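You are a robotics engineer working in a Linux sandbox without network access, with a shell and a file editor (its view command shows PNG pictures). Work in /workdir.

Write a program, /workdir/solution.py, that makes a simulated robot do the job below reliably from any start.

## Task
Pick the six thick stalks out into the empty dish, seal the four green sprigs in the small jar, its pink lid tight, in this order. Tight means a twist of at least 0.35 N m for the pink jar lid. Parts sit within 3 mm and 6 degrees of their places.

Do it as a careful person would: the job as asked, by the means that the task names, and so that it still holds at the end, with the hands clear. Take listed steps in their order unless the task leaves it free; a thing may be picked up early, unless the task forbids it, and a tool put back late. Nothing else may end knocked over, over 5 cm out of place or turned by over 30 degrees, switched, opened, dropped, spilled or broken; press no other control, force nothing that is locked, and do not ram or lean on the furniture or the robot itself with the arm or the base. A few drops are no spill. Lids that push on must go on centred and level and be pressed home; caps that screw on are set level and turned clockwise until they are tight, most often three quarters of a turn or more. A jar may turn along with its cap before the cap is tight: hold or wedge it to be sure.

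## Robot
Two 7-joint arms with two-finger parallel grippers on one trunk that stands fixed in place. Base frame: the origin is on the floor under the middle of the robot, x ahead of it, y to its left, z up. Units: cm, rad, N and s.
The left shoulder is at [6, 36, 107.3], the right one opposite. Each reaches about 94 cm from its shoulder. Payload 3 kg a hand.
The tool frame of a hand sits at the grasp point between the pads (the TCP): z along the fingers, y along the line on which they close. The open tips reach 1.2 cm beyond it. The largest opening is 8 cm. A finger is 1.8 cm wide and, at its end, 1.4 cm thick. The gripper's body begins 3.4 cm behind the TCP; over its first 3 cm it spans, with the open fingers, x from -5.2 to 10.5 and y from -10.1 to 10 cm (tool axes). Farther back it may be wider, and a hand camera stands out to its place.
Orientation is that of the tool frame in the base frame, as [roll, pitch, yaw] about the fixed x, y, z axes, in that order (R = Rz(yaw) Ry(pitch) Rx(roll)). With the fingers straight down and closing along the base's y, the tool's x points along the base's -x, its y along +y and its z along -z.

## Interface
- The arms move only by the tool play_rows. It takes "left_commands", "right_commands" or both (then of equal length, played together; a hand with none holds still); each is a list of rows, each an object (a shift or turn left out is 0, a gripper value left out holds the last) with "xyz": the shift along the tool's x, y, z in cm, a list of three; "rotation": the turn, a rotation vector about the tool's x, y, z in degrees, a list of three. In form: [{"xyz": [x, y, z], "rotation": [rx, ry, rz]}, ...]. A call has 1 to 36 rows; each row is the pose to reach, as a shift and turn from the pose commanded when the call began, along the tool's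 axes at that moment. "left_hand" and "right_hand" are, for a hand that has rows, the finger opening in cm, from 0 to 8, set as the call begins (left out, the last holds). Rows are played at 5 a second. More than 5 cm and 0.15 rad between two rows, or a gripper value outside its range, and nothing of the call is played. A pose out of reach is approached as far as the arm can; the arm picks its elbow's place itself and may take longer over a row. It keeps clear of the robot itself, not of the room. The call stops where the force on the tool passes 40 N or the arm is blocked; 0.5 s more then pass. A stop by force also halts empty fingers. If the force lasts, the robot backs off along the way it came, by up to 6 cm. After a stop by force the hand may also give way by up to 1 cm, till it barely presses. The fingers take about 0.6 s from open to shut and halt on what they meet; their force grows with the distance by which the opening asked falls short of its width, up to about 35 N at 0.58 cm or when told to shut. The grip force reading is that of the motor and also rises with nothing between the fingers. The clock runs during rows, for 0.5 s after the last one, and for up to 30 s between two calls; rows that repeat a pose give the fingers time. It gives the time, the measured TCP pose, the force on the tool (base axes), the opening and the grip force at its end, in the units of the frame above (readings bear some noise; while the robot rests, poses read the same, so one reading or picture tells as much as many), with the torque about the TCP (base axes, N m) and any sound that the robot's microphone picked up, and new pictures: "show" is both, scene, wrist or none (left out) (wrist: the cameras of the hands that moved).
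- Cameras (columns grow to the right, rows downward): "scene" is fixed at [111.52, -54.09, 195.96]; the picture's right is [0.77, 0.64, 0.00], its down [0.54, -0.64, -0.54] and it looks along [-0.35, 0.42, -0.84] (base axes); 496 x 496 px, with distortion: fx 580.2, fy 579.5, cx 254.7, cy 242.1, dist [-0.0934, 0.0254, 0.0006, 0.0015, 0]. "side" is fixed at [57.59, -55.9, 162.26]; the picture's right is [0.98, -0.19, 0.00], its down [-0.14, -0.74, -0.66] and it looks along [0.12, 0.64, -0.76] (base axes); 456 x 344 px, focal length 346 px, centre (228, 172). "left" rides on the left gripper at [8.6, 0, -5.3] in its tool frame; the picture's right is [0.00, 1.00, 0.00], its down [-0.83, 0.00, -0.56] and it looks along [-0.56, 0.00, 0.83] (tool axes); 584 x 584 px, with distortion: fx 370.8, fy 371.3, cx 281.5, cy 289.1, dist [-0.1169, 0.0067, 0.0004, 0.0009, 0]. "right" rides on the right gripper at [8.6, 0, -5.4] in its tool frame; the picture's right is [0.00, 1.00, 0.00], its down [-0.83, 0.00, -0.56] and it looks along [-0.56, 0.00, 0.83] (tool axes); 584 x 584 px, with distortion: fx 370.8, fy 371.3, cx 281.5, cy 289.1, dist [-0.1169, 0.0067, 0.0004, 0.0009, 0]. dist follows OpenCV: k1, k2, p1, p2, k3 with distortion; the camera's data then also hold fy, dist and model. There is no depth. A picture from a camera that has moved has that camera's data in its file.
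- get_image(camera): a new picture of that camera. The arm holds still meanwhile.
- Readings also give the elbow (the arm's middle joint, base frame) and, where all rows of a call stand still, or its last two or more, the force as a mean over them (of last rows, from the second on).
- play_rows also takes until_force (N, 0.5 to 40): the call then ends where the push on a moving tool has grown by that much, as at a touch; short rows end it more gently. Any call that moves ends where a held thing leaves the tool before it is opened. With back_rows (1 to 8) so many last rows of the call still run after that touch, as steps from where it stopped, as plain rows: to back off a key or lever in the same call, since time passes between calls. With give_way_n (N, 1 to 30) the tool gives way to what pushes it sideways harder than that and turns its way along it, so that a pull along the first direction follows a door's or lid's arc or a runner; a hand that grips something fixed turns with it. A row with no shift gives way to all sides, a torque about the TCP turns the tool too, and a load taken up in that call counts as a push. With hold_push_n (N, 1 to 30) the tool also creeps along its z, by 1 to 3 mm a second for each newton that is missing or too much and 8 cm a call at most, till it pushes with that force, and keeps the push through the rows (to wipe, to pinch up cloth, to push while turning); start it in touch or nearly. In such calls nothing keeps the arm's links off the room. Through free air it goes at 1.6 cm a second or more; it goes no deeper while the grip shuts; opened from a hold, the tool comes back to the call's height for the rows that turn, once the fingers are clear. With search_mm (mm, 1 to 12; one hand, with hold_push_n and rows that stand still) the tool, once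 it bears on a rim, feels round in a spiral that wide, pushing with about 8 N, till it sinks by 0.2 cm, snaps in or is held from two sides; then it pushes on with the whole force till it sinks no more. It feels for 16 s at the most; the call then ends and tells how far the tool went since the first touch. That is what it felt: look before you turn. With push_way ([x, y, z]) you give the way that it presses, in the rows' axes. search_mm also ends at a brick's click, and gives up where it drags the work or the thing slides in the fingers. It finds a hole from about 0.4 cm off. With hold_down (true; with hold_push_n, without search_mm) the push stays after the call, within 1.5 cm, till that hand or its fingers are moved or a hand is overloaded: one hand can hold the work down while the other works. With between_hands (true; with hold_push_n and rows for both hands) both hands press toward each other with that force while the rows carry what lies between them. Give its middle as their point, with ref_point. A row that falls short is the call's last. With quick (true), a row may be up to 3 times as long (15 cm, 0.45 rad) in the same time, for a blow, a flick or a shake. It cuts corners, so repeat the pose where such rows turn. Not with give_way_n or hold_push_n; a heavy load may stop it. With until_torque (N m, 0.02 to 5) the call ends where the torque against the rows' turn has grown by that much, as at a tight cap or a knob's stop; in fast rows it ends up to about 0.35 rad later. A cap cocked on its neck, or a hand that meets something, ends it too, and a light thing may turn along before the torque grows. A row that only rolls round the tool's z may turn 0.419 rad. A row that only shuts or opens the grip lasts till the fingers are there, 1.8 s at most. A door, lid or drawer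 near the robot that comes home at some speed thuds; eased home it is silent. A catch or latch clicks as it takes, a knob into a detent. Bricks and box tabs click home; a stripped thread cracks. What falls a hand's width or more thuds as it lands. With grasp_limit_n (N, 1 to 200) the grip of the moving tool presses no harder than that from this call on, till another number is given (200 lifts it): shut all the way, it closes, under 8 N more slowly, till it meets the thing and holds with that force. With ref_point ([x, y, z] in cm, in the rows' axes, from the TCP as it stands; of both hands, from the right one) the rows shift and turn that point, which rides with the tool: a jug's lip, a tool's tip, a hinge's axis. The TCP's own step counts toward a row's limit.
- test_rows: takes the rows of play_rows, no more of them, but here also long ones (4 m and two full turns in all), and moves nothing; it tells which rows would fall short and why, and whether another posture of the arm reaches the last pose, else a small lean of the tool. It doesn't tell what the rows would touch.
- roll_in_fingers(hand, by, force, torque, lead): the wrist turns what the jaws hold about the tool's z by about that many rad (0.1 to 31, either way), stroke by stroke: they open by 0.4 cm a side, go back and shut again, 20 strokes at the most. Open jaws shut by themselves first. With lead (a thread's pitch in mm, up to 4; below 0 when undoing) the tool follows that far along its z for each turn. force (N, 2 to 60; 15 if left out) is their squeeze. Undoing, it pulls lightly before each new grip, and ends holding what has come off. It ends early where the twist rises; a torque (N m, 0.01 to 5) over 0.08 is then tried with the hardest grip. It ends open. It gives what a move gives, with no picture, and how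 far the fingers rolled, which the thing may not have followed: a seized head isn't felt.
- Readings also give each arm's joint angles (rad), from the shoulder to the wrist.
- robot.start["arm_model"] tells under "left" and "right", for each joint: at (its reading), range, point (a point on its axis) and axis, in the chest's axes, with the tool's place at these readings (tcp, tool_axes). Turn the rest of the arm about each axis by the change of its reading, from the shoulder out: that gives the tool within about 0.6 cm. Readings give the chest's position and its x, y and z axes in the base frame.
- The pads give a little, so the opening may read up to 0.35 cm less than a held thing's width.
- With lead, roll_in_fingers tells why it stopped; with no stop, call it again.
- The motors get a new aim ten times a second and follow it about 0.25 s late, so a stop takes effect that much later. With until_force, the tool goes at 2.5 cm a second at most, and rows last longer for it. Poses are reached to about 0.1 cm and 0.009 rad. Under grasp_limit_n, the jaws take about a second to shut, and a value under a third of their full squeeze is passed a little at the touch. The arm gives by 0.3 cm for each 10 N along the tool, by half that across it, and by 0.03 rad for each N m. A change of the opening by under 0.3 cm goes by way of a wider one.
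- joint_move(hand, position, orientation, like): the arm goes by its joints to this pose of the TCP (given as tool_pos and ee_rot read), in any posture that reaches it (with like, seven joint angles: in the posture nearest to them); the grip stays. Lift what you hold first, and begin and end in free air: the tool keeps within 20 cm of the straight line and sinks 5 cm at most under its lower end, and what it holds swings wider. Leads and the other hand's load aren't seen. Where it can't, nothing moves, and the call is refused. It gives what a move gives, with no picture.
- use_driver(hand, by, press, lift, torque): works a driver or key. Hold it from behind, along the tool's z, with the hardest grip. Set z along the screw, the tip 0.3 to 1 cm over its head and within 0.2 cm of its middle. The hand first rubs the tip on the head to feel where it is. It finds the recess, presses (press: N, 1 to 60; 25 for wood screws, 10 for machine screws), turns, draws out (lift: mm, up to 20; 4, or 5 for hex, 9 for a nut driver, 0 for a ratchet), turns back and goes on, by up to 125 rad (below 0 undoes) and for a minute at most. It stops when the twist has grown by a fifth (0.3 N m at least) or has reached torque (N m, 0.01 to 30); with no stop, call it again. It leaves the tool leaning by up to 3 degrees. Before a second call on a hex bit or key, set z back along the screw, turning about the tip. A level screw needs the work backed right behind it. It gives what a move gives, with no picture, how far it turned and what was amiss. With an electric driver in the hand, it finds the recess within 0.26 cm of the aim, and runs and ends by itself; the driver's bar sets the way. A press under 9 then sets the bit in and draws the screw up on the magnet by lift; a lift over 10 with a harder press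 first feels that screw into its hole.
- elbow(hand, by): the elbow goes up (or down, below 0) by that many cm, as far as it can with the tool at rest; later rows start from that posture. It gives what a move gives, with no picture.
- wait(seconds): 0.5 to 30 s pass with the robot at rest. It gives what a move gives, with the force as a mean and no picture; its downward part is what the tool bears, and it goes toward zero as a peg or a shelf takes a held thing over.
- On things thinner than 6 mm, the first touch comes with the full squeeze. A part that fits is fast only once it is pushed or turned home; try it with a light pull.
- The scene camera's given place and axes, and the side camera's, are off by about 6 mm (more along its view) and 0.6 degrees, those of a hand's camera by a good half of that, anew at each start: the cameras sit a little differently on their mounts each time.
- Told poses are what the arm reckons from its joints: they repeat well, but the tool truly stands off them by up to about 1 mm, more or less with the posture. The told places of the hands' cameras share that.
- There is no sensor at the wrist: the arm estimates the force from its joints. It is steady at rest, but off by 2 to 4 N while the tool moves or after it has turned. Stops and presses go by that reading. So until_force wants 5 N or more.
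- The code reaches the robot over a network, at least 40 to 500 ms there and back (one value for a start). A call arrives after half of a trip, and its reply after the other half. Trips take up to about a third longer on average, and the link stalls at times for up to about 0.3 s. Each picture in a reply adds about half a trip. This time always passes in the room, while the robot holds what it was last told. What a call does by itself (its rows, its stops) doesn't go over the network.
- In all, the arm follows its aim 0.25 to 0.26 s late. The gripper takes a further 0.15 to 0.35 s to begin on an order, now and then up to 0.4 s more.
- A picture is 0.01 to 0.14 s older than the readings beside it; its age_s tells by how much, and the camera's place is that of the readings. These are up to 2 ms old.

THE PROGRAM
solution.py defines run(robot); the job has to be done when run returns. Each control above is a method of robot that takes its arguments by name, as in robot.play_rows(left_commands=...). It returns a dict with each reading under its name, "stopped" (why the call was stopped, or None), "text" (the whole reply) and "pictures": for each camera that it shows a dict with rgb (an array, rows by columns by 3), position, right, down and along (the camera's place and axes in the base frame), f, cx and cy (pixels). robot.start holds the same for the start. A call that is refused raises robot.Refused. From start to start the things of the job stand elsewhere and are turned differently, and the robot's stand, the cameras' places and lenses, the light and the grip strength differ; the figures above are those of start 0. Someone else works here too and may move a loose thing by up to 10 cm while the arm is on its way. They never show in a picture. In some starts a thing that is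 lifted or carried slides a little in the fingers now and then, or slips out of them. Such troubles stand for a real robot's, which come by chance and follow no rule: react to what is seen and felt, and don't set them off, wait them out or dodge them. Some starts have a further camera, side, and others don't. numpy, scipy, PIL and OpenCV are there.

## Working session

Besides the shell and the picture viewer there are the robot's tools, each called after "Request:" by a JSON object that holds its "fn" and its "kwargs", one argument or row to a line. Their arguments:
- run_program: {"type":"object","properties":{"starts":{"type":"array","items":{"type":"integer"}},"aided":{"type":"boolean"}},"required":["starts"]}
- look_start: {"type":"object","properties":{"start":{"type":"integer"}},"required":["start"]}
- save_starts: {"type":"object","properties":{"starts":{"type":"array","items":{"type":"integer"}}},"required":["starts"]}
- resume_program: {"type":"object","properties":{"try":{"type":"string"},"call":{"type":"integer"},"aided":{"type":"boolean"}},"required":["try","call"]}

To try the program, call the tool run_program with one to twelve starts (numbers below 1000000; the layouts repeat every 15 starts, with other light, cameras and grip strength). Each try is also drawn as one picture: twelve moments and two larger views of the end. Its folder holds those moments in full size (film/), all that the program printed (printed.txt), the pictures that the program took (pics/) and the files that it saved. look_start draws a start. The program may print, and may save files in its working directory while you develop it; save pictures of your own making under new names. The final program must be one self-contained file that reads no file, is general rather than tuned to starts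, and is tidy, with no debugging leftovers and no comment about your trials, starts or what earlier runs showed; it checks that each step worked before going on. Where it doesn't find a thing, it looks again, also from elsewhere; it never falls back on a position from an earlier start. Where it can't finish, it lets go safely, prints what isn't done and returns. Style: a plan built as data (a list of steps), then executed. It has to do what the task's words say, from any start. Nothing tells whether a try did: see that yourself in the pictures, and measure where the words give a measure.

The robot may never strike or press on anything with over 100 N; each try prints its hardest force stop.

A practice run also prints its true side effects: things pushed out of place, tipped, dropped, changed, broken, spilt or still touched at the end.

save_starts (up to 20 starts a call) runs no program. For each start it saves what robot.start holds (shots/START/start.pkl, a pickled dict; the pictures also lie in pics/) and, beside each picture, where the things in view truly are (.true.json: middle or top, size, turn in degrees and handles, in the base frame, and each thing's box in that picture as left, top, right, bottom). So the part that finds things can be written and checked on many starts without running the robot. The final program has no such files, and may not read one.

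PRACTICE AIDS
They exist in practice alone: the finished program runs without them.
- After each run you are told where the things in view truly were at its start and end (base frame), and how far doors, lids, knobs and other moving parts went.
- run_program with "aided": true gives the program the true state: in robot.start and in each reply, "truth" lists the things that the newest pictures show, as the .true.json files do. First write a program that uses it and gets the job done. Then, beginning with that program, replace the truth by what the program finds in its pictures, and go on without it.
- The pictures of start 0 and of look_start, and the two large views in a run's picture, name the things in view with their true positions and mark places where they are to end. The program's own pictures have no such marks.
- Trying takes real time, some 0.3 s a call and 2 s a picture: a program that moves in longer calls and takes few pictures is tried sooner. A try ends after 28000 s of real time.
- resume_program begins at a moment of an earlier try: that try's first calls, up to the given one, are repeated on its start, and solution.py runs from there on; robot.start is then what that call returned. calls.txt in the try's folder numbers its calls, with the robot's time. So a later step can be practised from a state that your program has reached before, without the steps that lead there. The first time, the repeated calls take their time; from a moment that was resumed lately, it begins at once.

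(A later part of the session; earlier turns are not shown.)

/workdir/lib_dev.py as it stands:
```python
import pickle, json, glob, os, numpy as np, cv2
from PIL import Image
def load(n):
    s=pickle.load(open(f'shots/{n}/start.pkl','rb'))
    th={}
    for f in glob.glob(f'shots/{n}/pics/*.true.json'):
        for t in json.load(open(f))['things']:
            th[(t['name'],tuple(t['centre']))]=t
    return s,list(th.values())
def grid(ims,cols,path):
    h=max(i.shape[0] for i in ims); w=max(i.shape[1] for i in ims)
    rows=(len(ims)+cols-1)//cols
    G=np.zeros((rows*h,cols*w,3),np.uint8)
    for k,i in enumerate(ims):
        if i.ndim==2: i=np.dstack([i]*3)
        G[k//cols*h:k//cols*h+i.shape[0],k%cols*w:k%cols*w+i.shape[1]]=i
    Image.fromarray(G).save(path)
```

View /workdir/v/a.png

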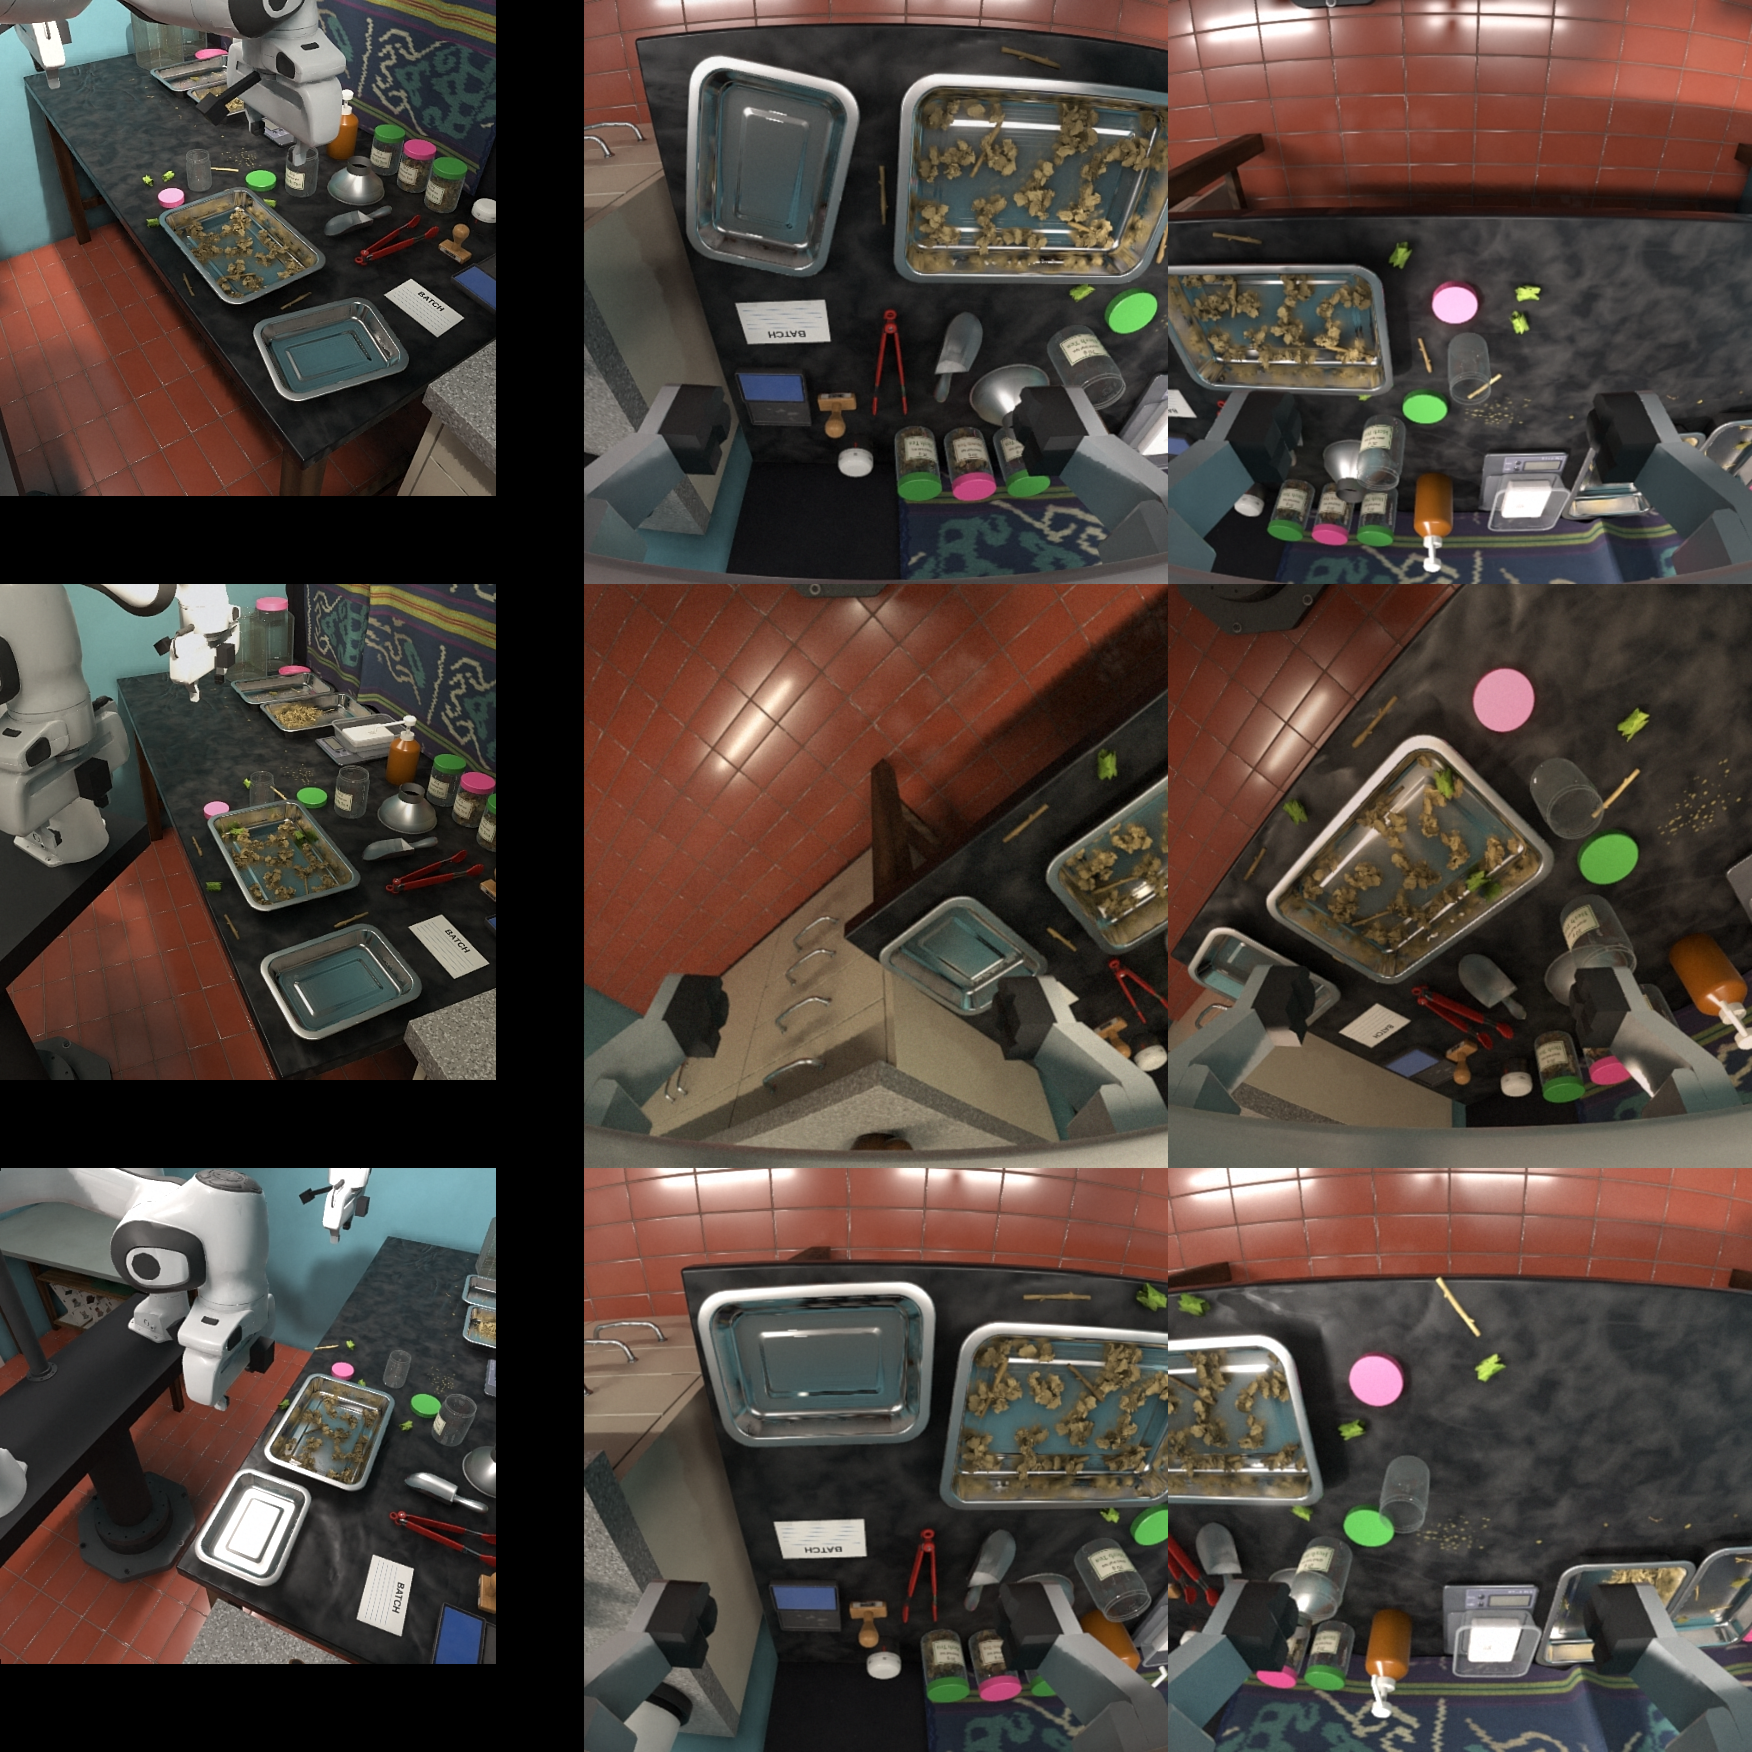

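```bash
cd /workdir; cat > base_exp.py <<'E'
import numpy as np, pickle, time
from scipy.spatial.transform import Rotation as Rot
DOWN=np.diag([-1.,1,-1])
def Rz(a): return Rot.from_euler('z',a,degrees=True).as_matrix()
def Ry(a): return Rot.from_euler('y',a,degrees=True).as_matrix()
def Rx(a): return Rot.from_euler('x',a,degrees=True).as_matrix()
class B:
    def __init__(s,robot):
        s.r=robot; s.st=dict(robot.start); s.log=[]
    def up(s,r):
        s.st.update(r); return r
    def pose(s,h):
        return np.array(s.st[h+'_tool_pos']),Rot.from_euler('xyz',s.st[h+'_ee_rot']).as_matrix()
    def rows(s,h,p,R,step=4.,n=None):
        p0,R0=s.pose(h)
        if R is None: R=R0
        d=R0.T@(np.array(p)-p0); w=Rot.from_matrix(R0.T@R).as_rotvec()
        n=n or max(1,int(np.ceil(max(np.linalg.norm(d)/step,np.linalg.norm(w)/0.14))))
        return [dict(xyz=(d*k/n).tolist(),rotation=np.degrees(w*k/n).tolist()) for k in range(1,n+1)]
    def go(s,h,p,R=None,grip=None,step=4.,**k):
        a={h+'_commands':s.rows(h,p,R,step)}
        if grip is not None: a[h+'_hand']=grip
        r=s.up(s.r.play_rows(**a,**k))
        print('go',h,np.round(p,2),'->',r[h+'_tool_pos'],r[h+'_ee_rot'],'F',r[h+'_ft_force'],'w',r[h+'_grip_width'],r['stopped'],'t',r['clock'])
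        return r
    def grip(s,h,w,n=1,**k):
        r=s.up(s.r.play_rows(**{h+'_commands':[{}]*n,h+'_hand':w},**k))
        print('grip',h,w,'->',r[h+'_grip_width'],r[h+'_grasp_force'],'F',r[h+'_ft_force'],r[h+'_tool_pos'],r['stopped'],'t',r['clock'])
        return r
    def pic(s,c):
        r=s.r.get_image(camera=c); s.up(r)
        p=r['pictures'][c]
        s.log.append(dict(cam=c,pic=p,pose=s.pose(c) if c in('left','right') else None,truth=r.get('truth')))
        return r
    def save(s): pickle.dump(s.log,open('log.pkl','wb'))
E
cat base_exp.py > solution.py; cat >> solution.py <<'E'
def run(robot):
    b=B(robot)
    print([k for k in robot.start], dir(robot))
    r=b.go('left',[62,34,100],DOWN); print(r['text']); print(list(r))
    r=b.pic('left'); print(r['text'],list(r))
    b.go('left',[76,34,95],DOWN); b.pic('left')
    b.go('right',[48,-30,110],DOWN)
    b.go('left',[66,8,100],Ry(15)@DOWN); b.pic('left')
    b.go('left',[72,12,88],DOWN); b.pic('left'); b.pic('scene'); b.pic('side')
    for x in [82,83,84,85,85.5,86,86.5,87,88]:
        r=robot.test_rows(left_commands=b.rows('left',[x,36,77.3],DOWN,n=1))
        print(x,r['text'],list(r))
    b.go('left',[80,36,95],DOWN)
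    r=b.go('left',[85,36,95],DOWN);print(r['text'])
    r=b.go('left',[86,36,95],DOWN);print(r['text'])
    r=b.go('left',[90,36,95],DOWN);print(r['text'])
    r=b.go('left',[80,36,95],DOWN);print(r['text'])
    b.save()
E
```

```text
(no output)
```

Request:
{"fn": "run_program", "kwargs": {
  "starts": [0],
  "aided": true
}}

```text
start 0: the program ran to its end; ended at 15 s after 25 calls; force stops 0; side effects: none; picture: runs/002_start0/film.png
truly, at the start (base frame, cm): empty steel dish middle [75.3, -23.3, 77.5], turned -89.0 degrees; thick stalk middle [74.1, 11.9, 76.6], turned 74.0 degrees; thick stalk middle [78.0, -12.1, 76.3], turned 4.0 degrees; thick stalk middle [76.3, 1.7, 76.6], turned -40.0 degrees; thick stalk middle [67.3, -1.8, 76.6], turned -82.0 degrees; thick stalk middle [59.1, 4.5, 76.3], turned 91.0 degrees; thick stalk middle [67.5, 13.2, 76.6], turned -54.0 degrees; sample jar middle [78.9, 33.8, 80.4], turned 0.0 degrees; green sprig middle [74.6, 26.0, 76.9], turned 98.0 degrees; green sprig middle [69.2, 40.3, 76.9], turned 121.0 degrees; green sprig middle [84.8, -9.1, 76.9], turned 97.0 degrees; green sprig middle [60.6, -12.0, 76.9], turned -14.0 degrees; pink jar lid middle [64.7, 29.5, 76.8], turned -74.0 degrees; picking tray middle [72.5, 6.0, 78.2], turned 0.0 degrees
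truly, at the end (base frame, cm): empty steel dish middle [75.3, -23.3, 77.5], turned -89.0 degrees; thick stalk middle [74.1, 11.9, 76.6], turned 74.0 degrees; thick stalk middle [78.0, -12.1, 76.3], turned 4.0 degrees; thick stalk middle [76.3, 1.7, 76.6], turned -40.0 degrees; thick stalk middle [67.3, -1.8, 76.6], turned -82.0 degrees; thick stalk middle [59.1, 4.5, 76.3], turned 91.0 degrees; thick stalk middle [67.5, 13.2, 76.6], turned -54.0 degrees; sample jar middle [78.9, 33.8, 80.4], turned 0.0 degrees; green sprig middle [74.6, 26.0, 76.9], turned 98.0 degrees; green sprig middle [69.2, 40.3, 76.9], turned 121.0 degrees; green sprig middle [84.8, -9.1, 76.9], turned 97.0 degrees; green sprig middle [60.6, -12.0, 76.9], turned -14.0 degrees; pink jar lid middle [64.7, 29.5, 76.8], turned -74.0 degrees; small screw lid middle [91.0, 26.0, 76.7], turned -90.0 degrees; open packing jar middle [97.5, 18.5, 81.2], turned -75.0 degrees; picking tray middle [72.5, 6.0, 78.2], turned 0.0 degrees
truly, parts that move: syrup pump slides from 0 (shut) to 13 (open) mm: -0 at the start, -0 to -0 on the way, -0 at the end
0.4, -0.6]
left_moment: [0.02, 0.16, -0.11]
left_grip_width: 8.02
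left_grasp_force: 0.0
left_joint angles: [0.0, 1.093, -0.002, 0.661, 0.002, 1.384, -0.003]
left_elbow: [37.91, 35.99, 114.52]
right_tool_pos: [48.04, -29.95, 109.98]
right_ee_rot: [3.142, 0.0, -3.14]
right_ft_force: [0.7, -0.8, 0.3]
right_moment: [0.05, 0.04, -0.07]
right_grip_width: 8.02
right_grasp_force: 0.0
right_joint angles: [0.122, -0.396, 0.019, 2.409, 0.007, 1.131, 0.134]
right_elbow: [1.39, -36.4, 139.58]
left joints allow a turn about the tool's z of: [3.665, -2.094]
chest position: [0.01, 0.0, 107.31]
chest axes: [[1.0, 0.0, 0.0], [0.0, 1.0, 0.0], [0.0, 0.0, 1.0]]
go left [90 36 95] -> [86.24, 36.05, 94.89] [3.14, 0.002, 3.14] F [1.3, -0.5, 0.3] w 8.02 None t 13.3
clock: 13.3
left_tool_pos: [86.24, 36.05, 94.89]
left_ee_rot: [3.14, 0.002, 3.14]
left_ft_force: [1.3, -0.5, 0.3]
left_moment: [-0.02, 0.12, -0.04]
left_grip_width: 8.02
left_grasp_force: 0.1
left_joint angles: [0.002, 1.169, -0.003, 0.522, 0.003, 1.449, -0.003]
left_elbow: [38.29, 36.01, 111.99]
left hand out of reach, approached as far as the arm can: row 1 (row 1: the arm is stretched; short by 1.8 cm and 0.0 rad)
right_tool_pos: [48.04, -29.97, 109.98]
right_ee_rot: [3.142, 0.0, -3.141]
right_ft_force: [-0.4, -0.9, 0.3]
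right_moment: [0.1, 0.04, -0.15]
right_grip_width: 8.02
right_grasp_force: 0.1
right_joint angles: [0.122, -0.396, 0.019, 2.409, 0.007, 1.131, 0.134]
right_elbow: [1.39, -36.4, 139.58]
left joints allow a turn about the tool's z of: [3.665, -2.094]
chest position: [0.0, 0.0, 107.31]
chest axes: [[1.0, 0.0, 0.0], [0.0, 1.0, 0.0], [0.0, 0.0, 1.0]]
go left [80 36 95] -> [80.13, 35.96, 94.94] [3.142, 0.002, 3.14] F [0.9, -1.1, -1.1] w 8.02 None t 15.3
clock: 15.3
left_tool_pos: [80.13, 35.96, 94.94]
left_ee_rot: [3.142, 0.002, 3.14]
left_ft_force: [0.9, -1.1, -1.1]
left_moment: [0.2, 0.0, -0.1]
left_grip_width: 8.02
left_grasp_force: 0.0
left_joint angles: [0.003, 0.73, -0.005, 1.302, 0.002, 1.107, -0.003]
left_elbow: [33.21, 35.91, 125.32]
right_tool_pos: [48.05, -29.96, 109.98]
right_ee_rot: [3.142, 0.0, -3.14]
right_ft_force: [1.0, -0.5, -1.1]
right_moment: [0.04, 0.24, -0.03]
right_grip_width: 8.02
right_grasp_force: 0.1
right_joint angles: [0.122, -0.396, 0.019, 2.409, 0.007, 1.131, 0.136]
right_elbow: [1.39, -36.4, 139.58]
left joints allow a turn about the tool's z of: [4.014, -2.269]
chest position: [0.01, 0.0, 107.31]
chest axes: [[1.0, 0.0001, -0.0001], [-0.0001, 1.0, 0.0], [0.0001, 0.0, 1.0]]
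```

```bash
cd /workdir; ls runs runs/002_start0 runs/002_start0/pics; cat runs/002_start0/calls.txt | head -8 | cut -c1-200; grep -v -E '^(left_|right_|chest|clock)' runs/002_start0/printed.txt | cut -c1-600; python3 -c "
from lib_dev import *
L=pickle.load(open('runs/002_start0/log.pkl','rb'))
grid([cv2.resize(l['pic']['rgb'],None,fx=1.4,fy=1.4,interpolation=cv2.INTER_CUBIC) for l in L[:4]],2,'v/a.png')
print(L[3]['truth'][:2] if L[3]['truth'] else None)
"
```

```text
runs:
002_start0

runs/002_start0:
calls.txt
film
film.png
log.pkl
pics
printed.txt
solution.py

runs/002_start0/pics:
000_left.json
000_left.png
000_right.json
000_right.png
000_scene.json
000_scene.png
000_side.json
000_side.png
002_left.json
002_left.png
004_left.json
004_left.png
008_left.json
008_left.png
010_left.json
010_left.png
011_scene.json
011_scene.png
012_side.json
012_side.png
1 1.4 s play_rows
2 1.5 s get_image
3 2.9 s play_rows
4 2.9 s get_image
5 4.1 s play_rows
6 6.3 s play_rows
7 6.3 s get_image
8 7.7 s play_rows
['stopped', 'text', 'clock', 'left_tool_pos', 'left_ee_rot', 'left_ft_force', 'left_moment', 'left_grip_width', 'left_grasp_force', 'left_joint angles', 'left_elbow', 'right_tool_pos', 'right_ee_rot', 'right_ft_force', 'right_moment', 'right_grip_width', 'right_grasp_force', 'right_joint angles', 'right_elbow', 'chest position', 'chest axes', 'truth', 'pictures', 'arm_model'] ['Refused', '__class__', '__delattr__', '__dict__', '__dir__', '__doc__', '__eq__', '__firstlineno__', '__format__', '__ge__', '__getattr__', '__getattribute__', '__getstate__', '__gt__', '__hash__', '__init__', '__init_s
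go left [ 62  34 100] -> [62.0, 34.0, 100.07] [3.142, 0.0, -3.141] F [-1.2, -1.1, -1.6] w 8.02 None t 1.4
left joints allow a turn about the tool's z of: [3.665, -2.094]
['stopped', 'text', 'clock', 'left_tool_pos', 'left_ee_rot', 'left_ft_force', 'left_moment', 'left_grip_width', 'left_grasp_force', 'left_joint angles', 'left_elbow', 'right_tool_pos', 'right_ee_rot', 'right_ft_force', 'right_moment', 'right_grip_width', 'right_grasp_force', 'right_joint angles', 'right_elbow', "left joints allow a turn about the tool's z of", 'chest position', 'chest axes', 'truth', 'pictures']
taken ['stopped', 'text', 'taken', 'truth', 'pictures']
go left [76 34 95] -> [75.98, 33.97, 94.97] [-3.142, -0.004, 3.141] F [-0.1, -0.6, -0.7] w 8.02 None t 2.9
go right [ 48 -30 110] -> [48.0, -30.04, 110.02] [3.138, 0.0, -3.14] F [0.8, -1.2, 0.9] w 8.02 None t 4.1
go left [ 66   8 100] -> [65.93, 8.06, 99.95] [3.138, -0.258, 3.138] F [1.8, 1.8, -0.3] w 8.02 None t 6.3
go left [72 12 88] -> [71.94, 11.96, 88.07] [-3.138, -0.005, -3.142] F [0.0, -2.4, -0.5] w 8.02 None t 7.7
82 every row is in reach ['stopped', 'text', 'every row is in reach', 'truth', 'pictures']
83 every row is in reach ['stopped', 'text', 'every row is in reach', 'truth', 'pictures']
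84 every row is in reach ['stopped', 'text', 'every row is in reach', 'truth', 'pictures']
85 every row is in reach ['stopped', 'text', 'every row is in reach', 'truth', 'pictures']
85.5 every row is in reach ['stopped', 'text', 'every row is in reach', 'truth', 'pictures']
86 every row is in reach ['stopped', 'text', 'every row is in reach', 'truth', 'pictures']
86.5 left hand would fall short: row 1 (row 1: the arm is stretched; short by 0.6 cm and 0.0 rad; no clear posture reaches the last pose from here; it does with the tool turned by [0.0, -0.524, 0.0] rad about the base axes) ['stopped', 'text', 'left hand would fall short', 'truth', 'pictures']
87 left hand would fall short: row 1 (row 1: the arm is stretched; short by 1.2 cm and 0.0 rad; no clear posture reaches the last pose from here; it does with the tool turned by [0.0, -0.524, 0.0] rad about the base axes) ['stopped', 'text', 'left hand would fall short', 'truth', 'pictures']
88 left hand would fall short: row 1 (row 1: the arm is stretched; short by 3.2 cm and 0.0 rad; no clear posture reaches the last pose from here; it does with the tool turned by [0.0, -0.524, 0.0] rad about the base axes) ['stopped', 'text', 'left hand would fall short', 'truth', 'pictures']
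go left [80 36 95] -> [79.89, 35.91, 94.96] [-3.14, 0.0, -3.136] F [1.0, -1.1, -1.8] w 8.02 None t 10.4
go left [85 36 95] -> [85.04, 36.04, 95.13] [3.142, 0.002, 3.14] F [1.3, -1.7, -0.9] w 8.02 None t 11.4
left joints allow a turn about the tool's z of: [3.84, -2.094]
go left [86 36 95] -> [85.98, 36.07, 94.89] [3.142, 0.002, 3.14] F [1.1, -0.4, -0.6] w 8.02 None t 12.3
left joints allow a turn about the tool's z of: [3.665, -2.094]
go left [90 36 95] -> [86.24, 36.05, 94.89] [3.14, 0.002, 3.14] F [1.3, -0.5, 0.3] w 8.02 None t 13.3
left hand out of reach, approached as far as the arm can: row 1 (row 1: the arm is stretched; short by 1.8 cm and 0.0 rad)
left joints allow a turn about the tool's z of: [3.665, -2.094]
go left [80 36 95] -> [80.13, 35.96, 94.94] [3.142, 0.002, 3.14] F [0.9, -1.1, -1.1] w 8.02 None t 15.3
left joints allow a turn about the tool's z of: [4.014, -2.269]
[{'name': 'empty steel dish', 'centre': [75.3, -23.3, 77.5], 'size': [17.0, 22.6, 3.0], 'yaw': -89.0, 'tilt': 0, 'foot_top_z': [76.0, 79.0]}, {'name': 'thick stalk', 'centre': [74.1, 11.9, 76.6], 'size': [6.6, 0.6, 0.5], 'yaw': 74.0, 'tilt': 0, 'foot_top_z': [76.3, 76.8]}]
```

View /workdir/v/a.png

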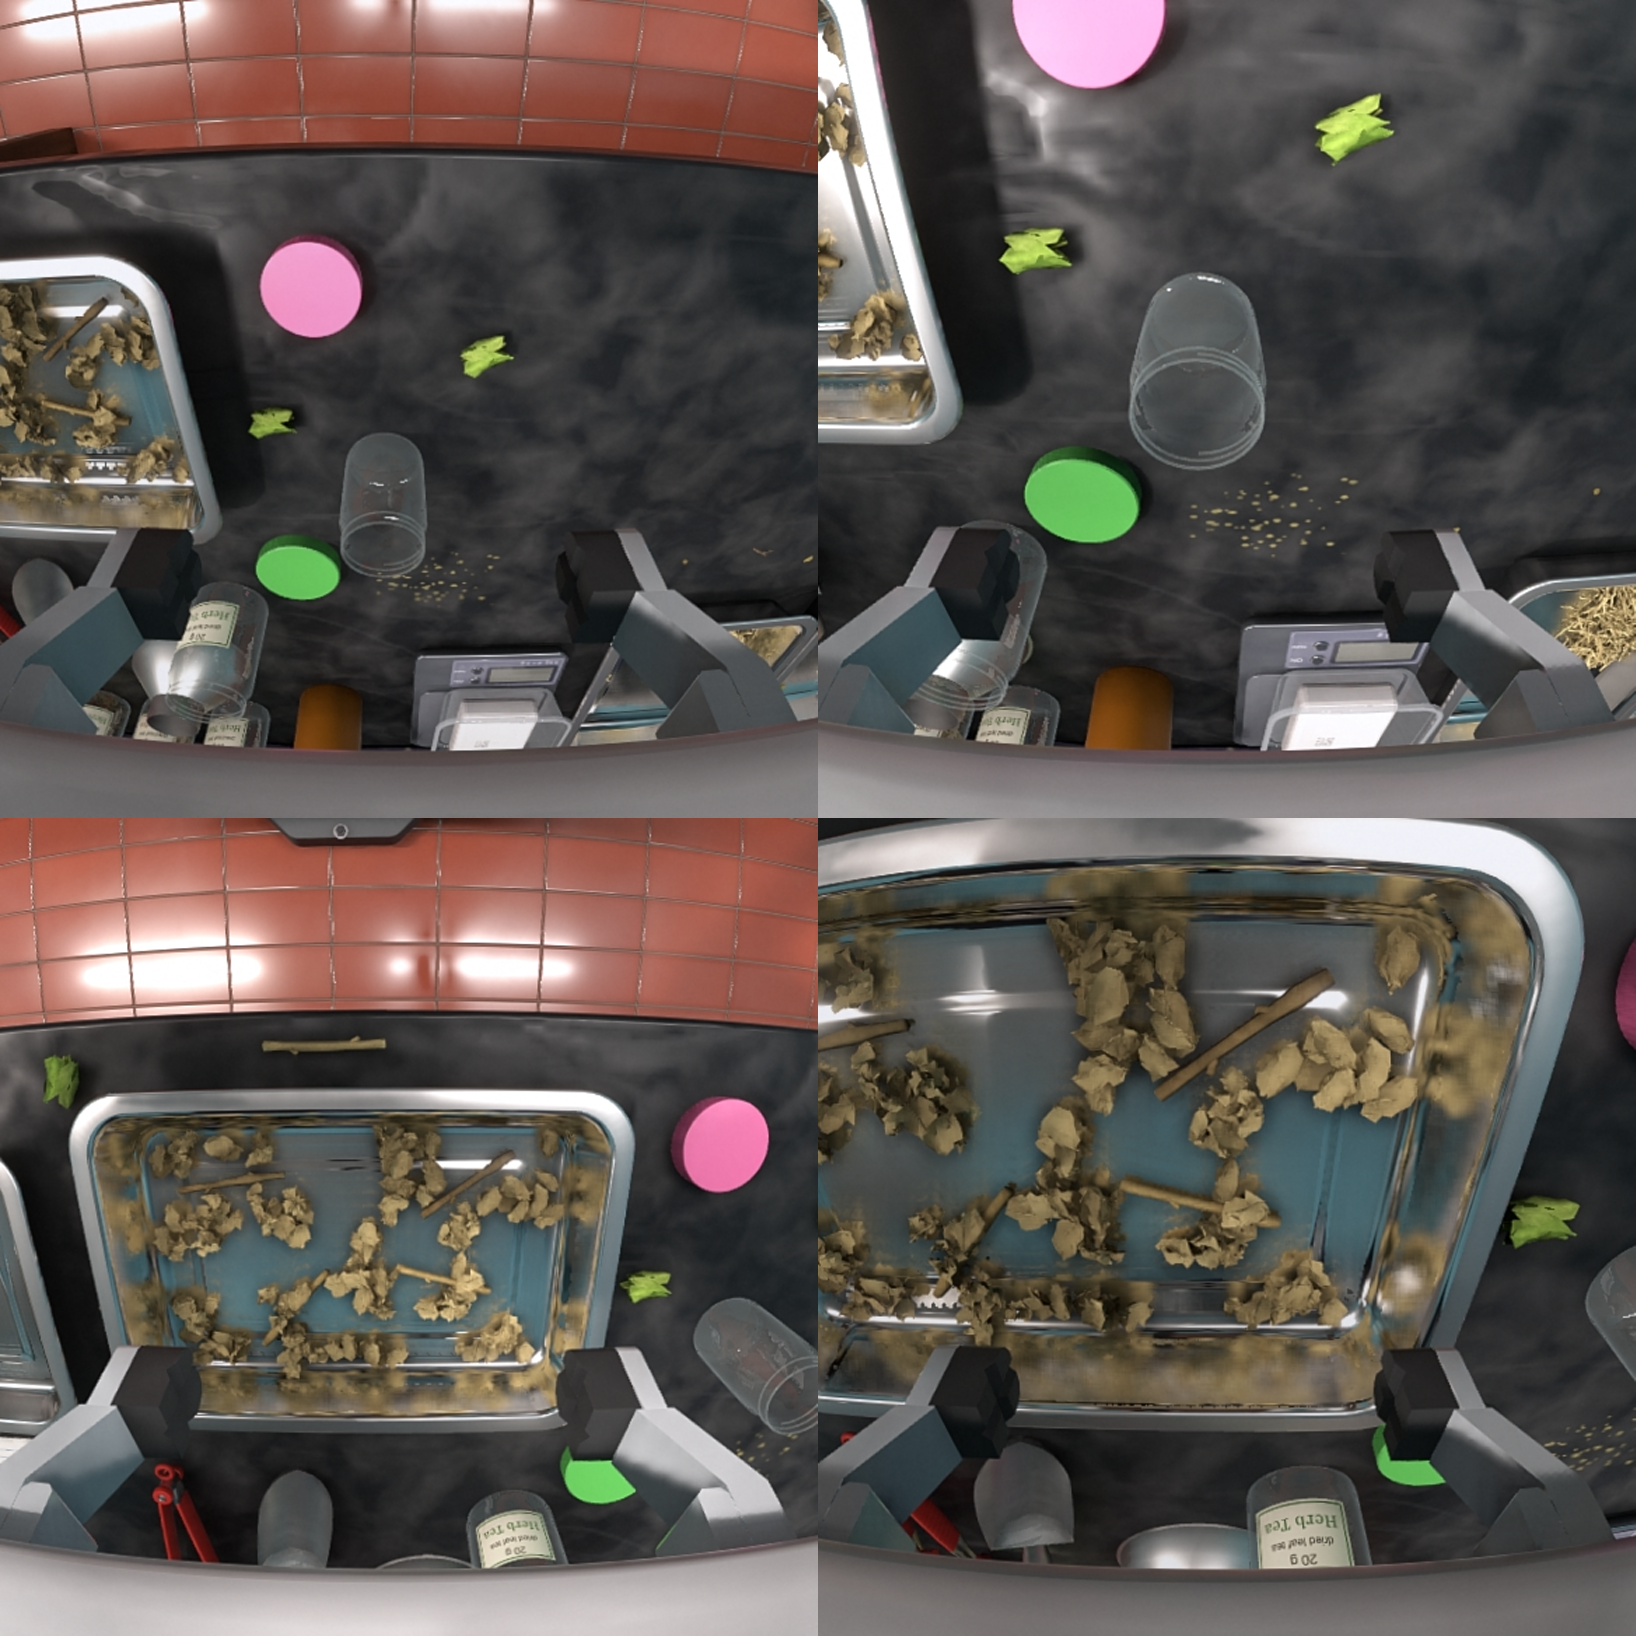

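```bash
cd /workdir; cat base_exp.py > solution.py; cat >> solution.py <<'E'
def run(robot):
    b=B(robot); h='left'
    def still(n=6):
        r=b.up(robot.wait(seconds=n*0.2)); print('   rest',r[h+'_tool_pos'],r[h+'_ee_rot'],r[h+'_ft_force'],r[h+'_moment'],r[h+'_grip_width']); return r
    b.go('right',[48,-36,110],DOWN)
    # hidden stalk
    R=Rz(-40)@DOWN
    b.go(h,[75.5,2.37,92],R,grip=2.5)
    b.go(h,[75.5,2.37,80],R); print(still()['text'])
    r=b.go(h,[75.5,2.37,76.8],R,step=0.1,until_force=6); print(r['text']); still()
    p,_=b.pose(h)
    b.go(h,p+[0,0,0.1],R); b.pic(h)
    b.grip(h,0); b.pic(h)
    b.go(h,p+[0,0,10],R); b.pic(h)
    b.go(h,[65,55,88],DOWN); b.go(h,[65,55,78],DOWN); b.grip(h,3)
    b.go(h,[65,55,90],DOWN); b.grip(h,0); b.pic(h); b.grip(h,4)
    # sprig
    R=Rz(-59)@DOWN
    b.go(h,[69.2,40.3,90],R,grip=4)
    R=Rz(30)@Ry(-15)@DOWN
    R=Rz(-45)@Ry(-15)@DOWN
    b.go(h,[69.2,40.3,90],R,grip=4); b.pic(h)
    r=b.go(h,[69.2,40.3,77.7],R,step=0.5,until_force=7); b.pic(h)
    b.grip(h,0,grasp_limit_n=10); b.pic(h)
    b.go(h,[69.2,40.3,90],R); b.go(h,[78.9,33.8,90],DOWN); b.pic(h)
    b.go(h,[78.9,33.8,86.3],DOWN); b.pic(h); print(b.grip(h,3,n=3)['text'])
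    b.go(h,[78.9,33.8,95],DOWN,grip=3); b.pic(h)
    R=Rz(17)@DOWN
    b.go(h,[64.7,29.5,95],R,grip=8)
    b.go(h,[64.7,29.5,82],R); b.pic(h)
    b.go(h,[64.7,29.5,77.45],R,step=1);b.go(h,[64.7,29.5,77.45],R)
    b.grip(h,0,grasp_limit_n=200); b.pic(h)
    b.go(h,[64.7,29.5,90],R)
    R=Rz(90)@DOWN
    b.go(h,[78.9,33.8,90],R); b.go(h,[78.9,33.8,87],R);b.go(h,[78.9,33.8,86.8],R); r=b.pic(h); still(10)
    print([t for t in r['truth'] if 'jar' in t['name']])
    r=b.go(h,[78.9,33.8,84],R,step=0.1,until_force=6); still(10)
    r=b.pic(h);print([t for t in r['truth'] if 'jar' in t['name']])
    for k in range(10):
        rows=[dict(rotation=[0,0,5*(i+1)]) for i in range(6)]+[dict(rotation=[0,0,30])]*3
        r=b.up(robot.play_rows(left_commands=rows,hold_push_n=28,until_torque=0.8,show='wrist'))
        print('turn',k,r[h+'_tool_pos'],r[h+'_ee_rot'],r[h+'_ft_force'],r[h+'_moment'],r['stopped'],[l for l in r['text'].split('\n') if not l.startswith(('left_','right_','chest','clock'))])
        print([(t['centre'],t['yaw'],t['tilt']) for t in r['truth'] if t['name'] in('sample jar','pink jar lid')])
        still(10)
        if r['stopped']: break
    b.grip(h,8); p,_=b.pose(h); b.go(h,p+[0,0,10]); b.pic(h)
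    b.save()
E
```

```text
(no output)
```

Request:
{"fn": "run_program", "kwargs": {
  "starts": [0],
  "aided": true
}}

```text
start 0: the program ran to its end; ended at 121 s after 73 calls; force stops 0; side effects: none; picture: runs/003_start0/film.png
truly, at the start (base frame, cm): empty steel dish middle [75.3, -23.3, 77.5], turned -89.0 degrees; thick stalk middle [74.1, 11.9, 76.6], turned 74.0 degrees; thick stalk middle [78.0, -12.1, 76.3], turned 4.0 degrees; thick stalk middle [76.3, 1.7, 76.6], turned -40.0 degrees; thick stalk middle [67.3, -1.8, 76.6], turned -82.0 degrees; thick stalk middle [59.1, 4.5, 76.3], turned 91.0 degrees; thick stalk middle [67.5, 13.2, 76.6], turned -54.0 degrees; sample jar middle [78.9, 33.8, 80.4], turned 0.0 degrees; green sprig middle [74.6, 26.0, 76.9], turned 98.0 degrees; green sprig middle [69.2, 40.3, 76.9], turned 121.0 degrees; green sprig middle [84.8, -9.1, 76.9], turned 97.0 degrees; green sprig middle [60.6, -12.0, 76.9], turned -14.0 degrees; pink jar lid middle [64.7, 29.5, 76.8], turned -74.0 degrees; picking tray middle [72.5, 6.0, 78.2], turned 0.0 degrees
truly, at the end (base frame, cm): empty steel dish middle [75.3, -23.3, 77.5], turned -89.0 degrees; thick stalk middle [74.0, 11.9, 76.6], turned 75.0 degrees; thick stalk middle [78.0, -12.1, 76.3], turned 4.0 degrees; thick stalk middle [66.1, 54.3, 76.3], turned -1.0 degrees; thick stalk middle [67.3, -1.8, 76.6], turned -82.0 degrees; thick stalk middle [59.1, 4.5, 76.3], turned 91.0 degrees; thick stalk middle [67.5, 13.2, 76.6], turned -54.0 degrees; sample jar middle [79.5, 33.8, 80.4], turned -10.0 degrees; green sprig middle [74.6, 26.0, 76.9], turned 98.0 degrees; green sprig middle [79.7, 34.0, 77.4], turned 92.0 degrees;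 green sprig middle [84.8, -9.1, 76.9], turned 97.0 degrees; green sprig middle [60.6, -12.0, 76.9], turned -14.0 degrees; pink jar lid middle [79.5, 33.8, 84.3], turned 59.0 degrees; small screw lid middle [91.0, 26.0, 76.7], turned -90.0 degrees; open packing jar middle [97.5, 18.5, 81.2], turned -75.0 degrees; picking tray middle [72.5, 6.0, 78.2], turned 0.0 degrees
0.03, -0.27, -0.35] 5.89
turn 3 [79.37, 33.68, 85.2] [3.14, 0.016, 2.621] [-12.0, 2.4, 28.5] [-0.3, -0.51, -0.43] None ["left joints allow a turn about the tool's z of: [3.491, -2.793]"]
[([79.3, 33.7, 80.4], -6.0, 0), ([79.3, 33.7, 84.5], -121.0, 0)]
   rest [79.37, 33.7, 85.2] [3.138, 0.016, 2.621] [-11.3, 3.5, 28.9] [-0.34, -0.52, -0.44] 5.89
turn 4 [79.34, 33.67, 85.16] [3.136, 0.011, 2.094] [-12.4, 2.9, 27.9] [-0.04, -0.85, -0.51] None ["left joints allow a turn about the tool's z of: [2.967, -3.316]"]
[([79.3, 33.8, 80.4], -6.0, 0), ([79.3, 33.8, 84.5], -151.0, 0)]
   rest [79.33, 33.68, 85.16] [3.136, 0.009, 2.094] [-12.5, 2.7, 27.5] [0.01, -0.86, -0.53] 5.89
turn 5 [79.33, 33.7, 85.13] [3.136, 0.003, 1.576] [-14.6, 5.1, 26.2] [-0.08, -0.62, -0.61] None ["left joints allow a turn about the tool's z of: [2.443, -3.84]"]
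[([79.3, 33.8, 80.4], -7.0, 0), ([79.3, 33.8, 84.4], 179.0, 0)]
   rest [79.36, 33.7, 85.13] [3.135, 0.003, 1.576] [-14.0, 5.1, 25.9] [-0.1, -0.69, -0.61] 5.89
turn 6 [79.31, 33.71, 85.09] [3.135, -0.004, 1.051] [-13.4, 6.7, 27.1] [0.18, -0.64, -0.66] None ["left joints allow a turn about the tool's z of: [1.92, -4.363]"]
[([79.4, 33.8, 80.4], -8.0, 0), ([79.3, 33.8, 84.4], 149.0, 0)]
   rest [79.31, 33.69, 85.09] [3.135, -0.006, 1.051] [-13.0, 6.4, 27.2] [0.17, -0.62, -0.68] 5.89
turn 7 [79.33, 33.72, 85.04] [3.136, -0.016, 0.523] [-15.2, 6.5, 28.1] [0.04, -1.1, -0.63] None ["left joints allow a turn about the tool's z of: [1.396, -4.887]"]
[([79.4, 33.8, 80.4], -9.0, 0), ([79.4, 33.8, 84.4], 119.0, 0)]
   rest [79.32, 33.72, 85.04] [3.136, -0.016, 0.523] [-15.6, 6.2, 27.4] [0.04, -1.14, -0.67] 5.89
turn 8 [79.34, 33.73, 85.01] [3.14, -0.019, -0.002] [-17.5, 5.9, 27.9] [-0.02, -1.15, -0.75] None ["left joints allow a turn about the tool's z of: [0.873, -5.411]"]
[([79.4, 33.7, 80.4], -9.0, 0), ([79.4, 33.7, 84.3], 88.0, 0)]
   rest [79.36, 33.71, 85.01] [3.14, -0.021, -0.002] [-15.9, 4.4, 26.7] [0.1, -1.25, -0.75] 5.89
turn 9 [79.36, 33.73, 84.99] [-3.138, -0.019, -0.524] [-15.9, 4.0, 28.6] [0.03, -1.15, -0.69] None ["left joints allow a turn about the tool's z of: [0.349, -5.934]"]
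[([79.4, 33.7, 80.4], -10.0, 0), ([79.4, 33.7, 84.3], 59.0, 0)]
   rest [79.36, 33.73, 84.99] [-3.138, -0.019, -0.524] [-16.0, 4.0, 28.5] [0.02, -1.14, -0.71] 5.89
grip left 8 -> 7.98 0.0 F [-16.1, 2.9, -3.6] [79.46, 33.79, 85.0] None t 119.7
go left [79.46 33.79 95.  ] -> [79.09, 33.7, 92.91] [-3.14, 0.0, -0.524] F [-15.2, 5.4, -3.9] w 7.98 None t 121.0
```

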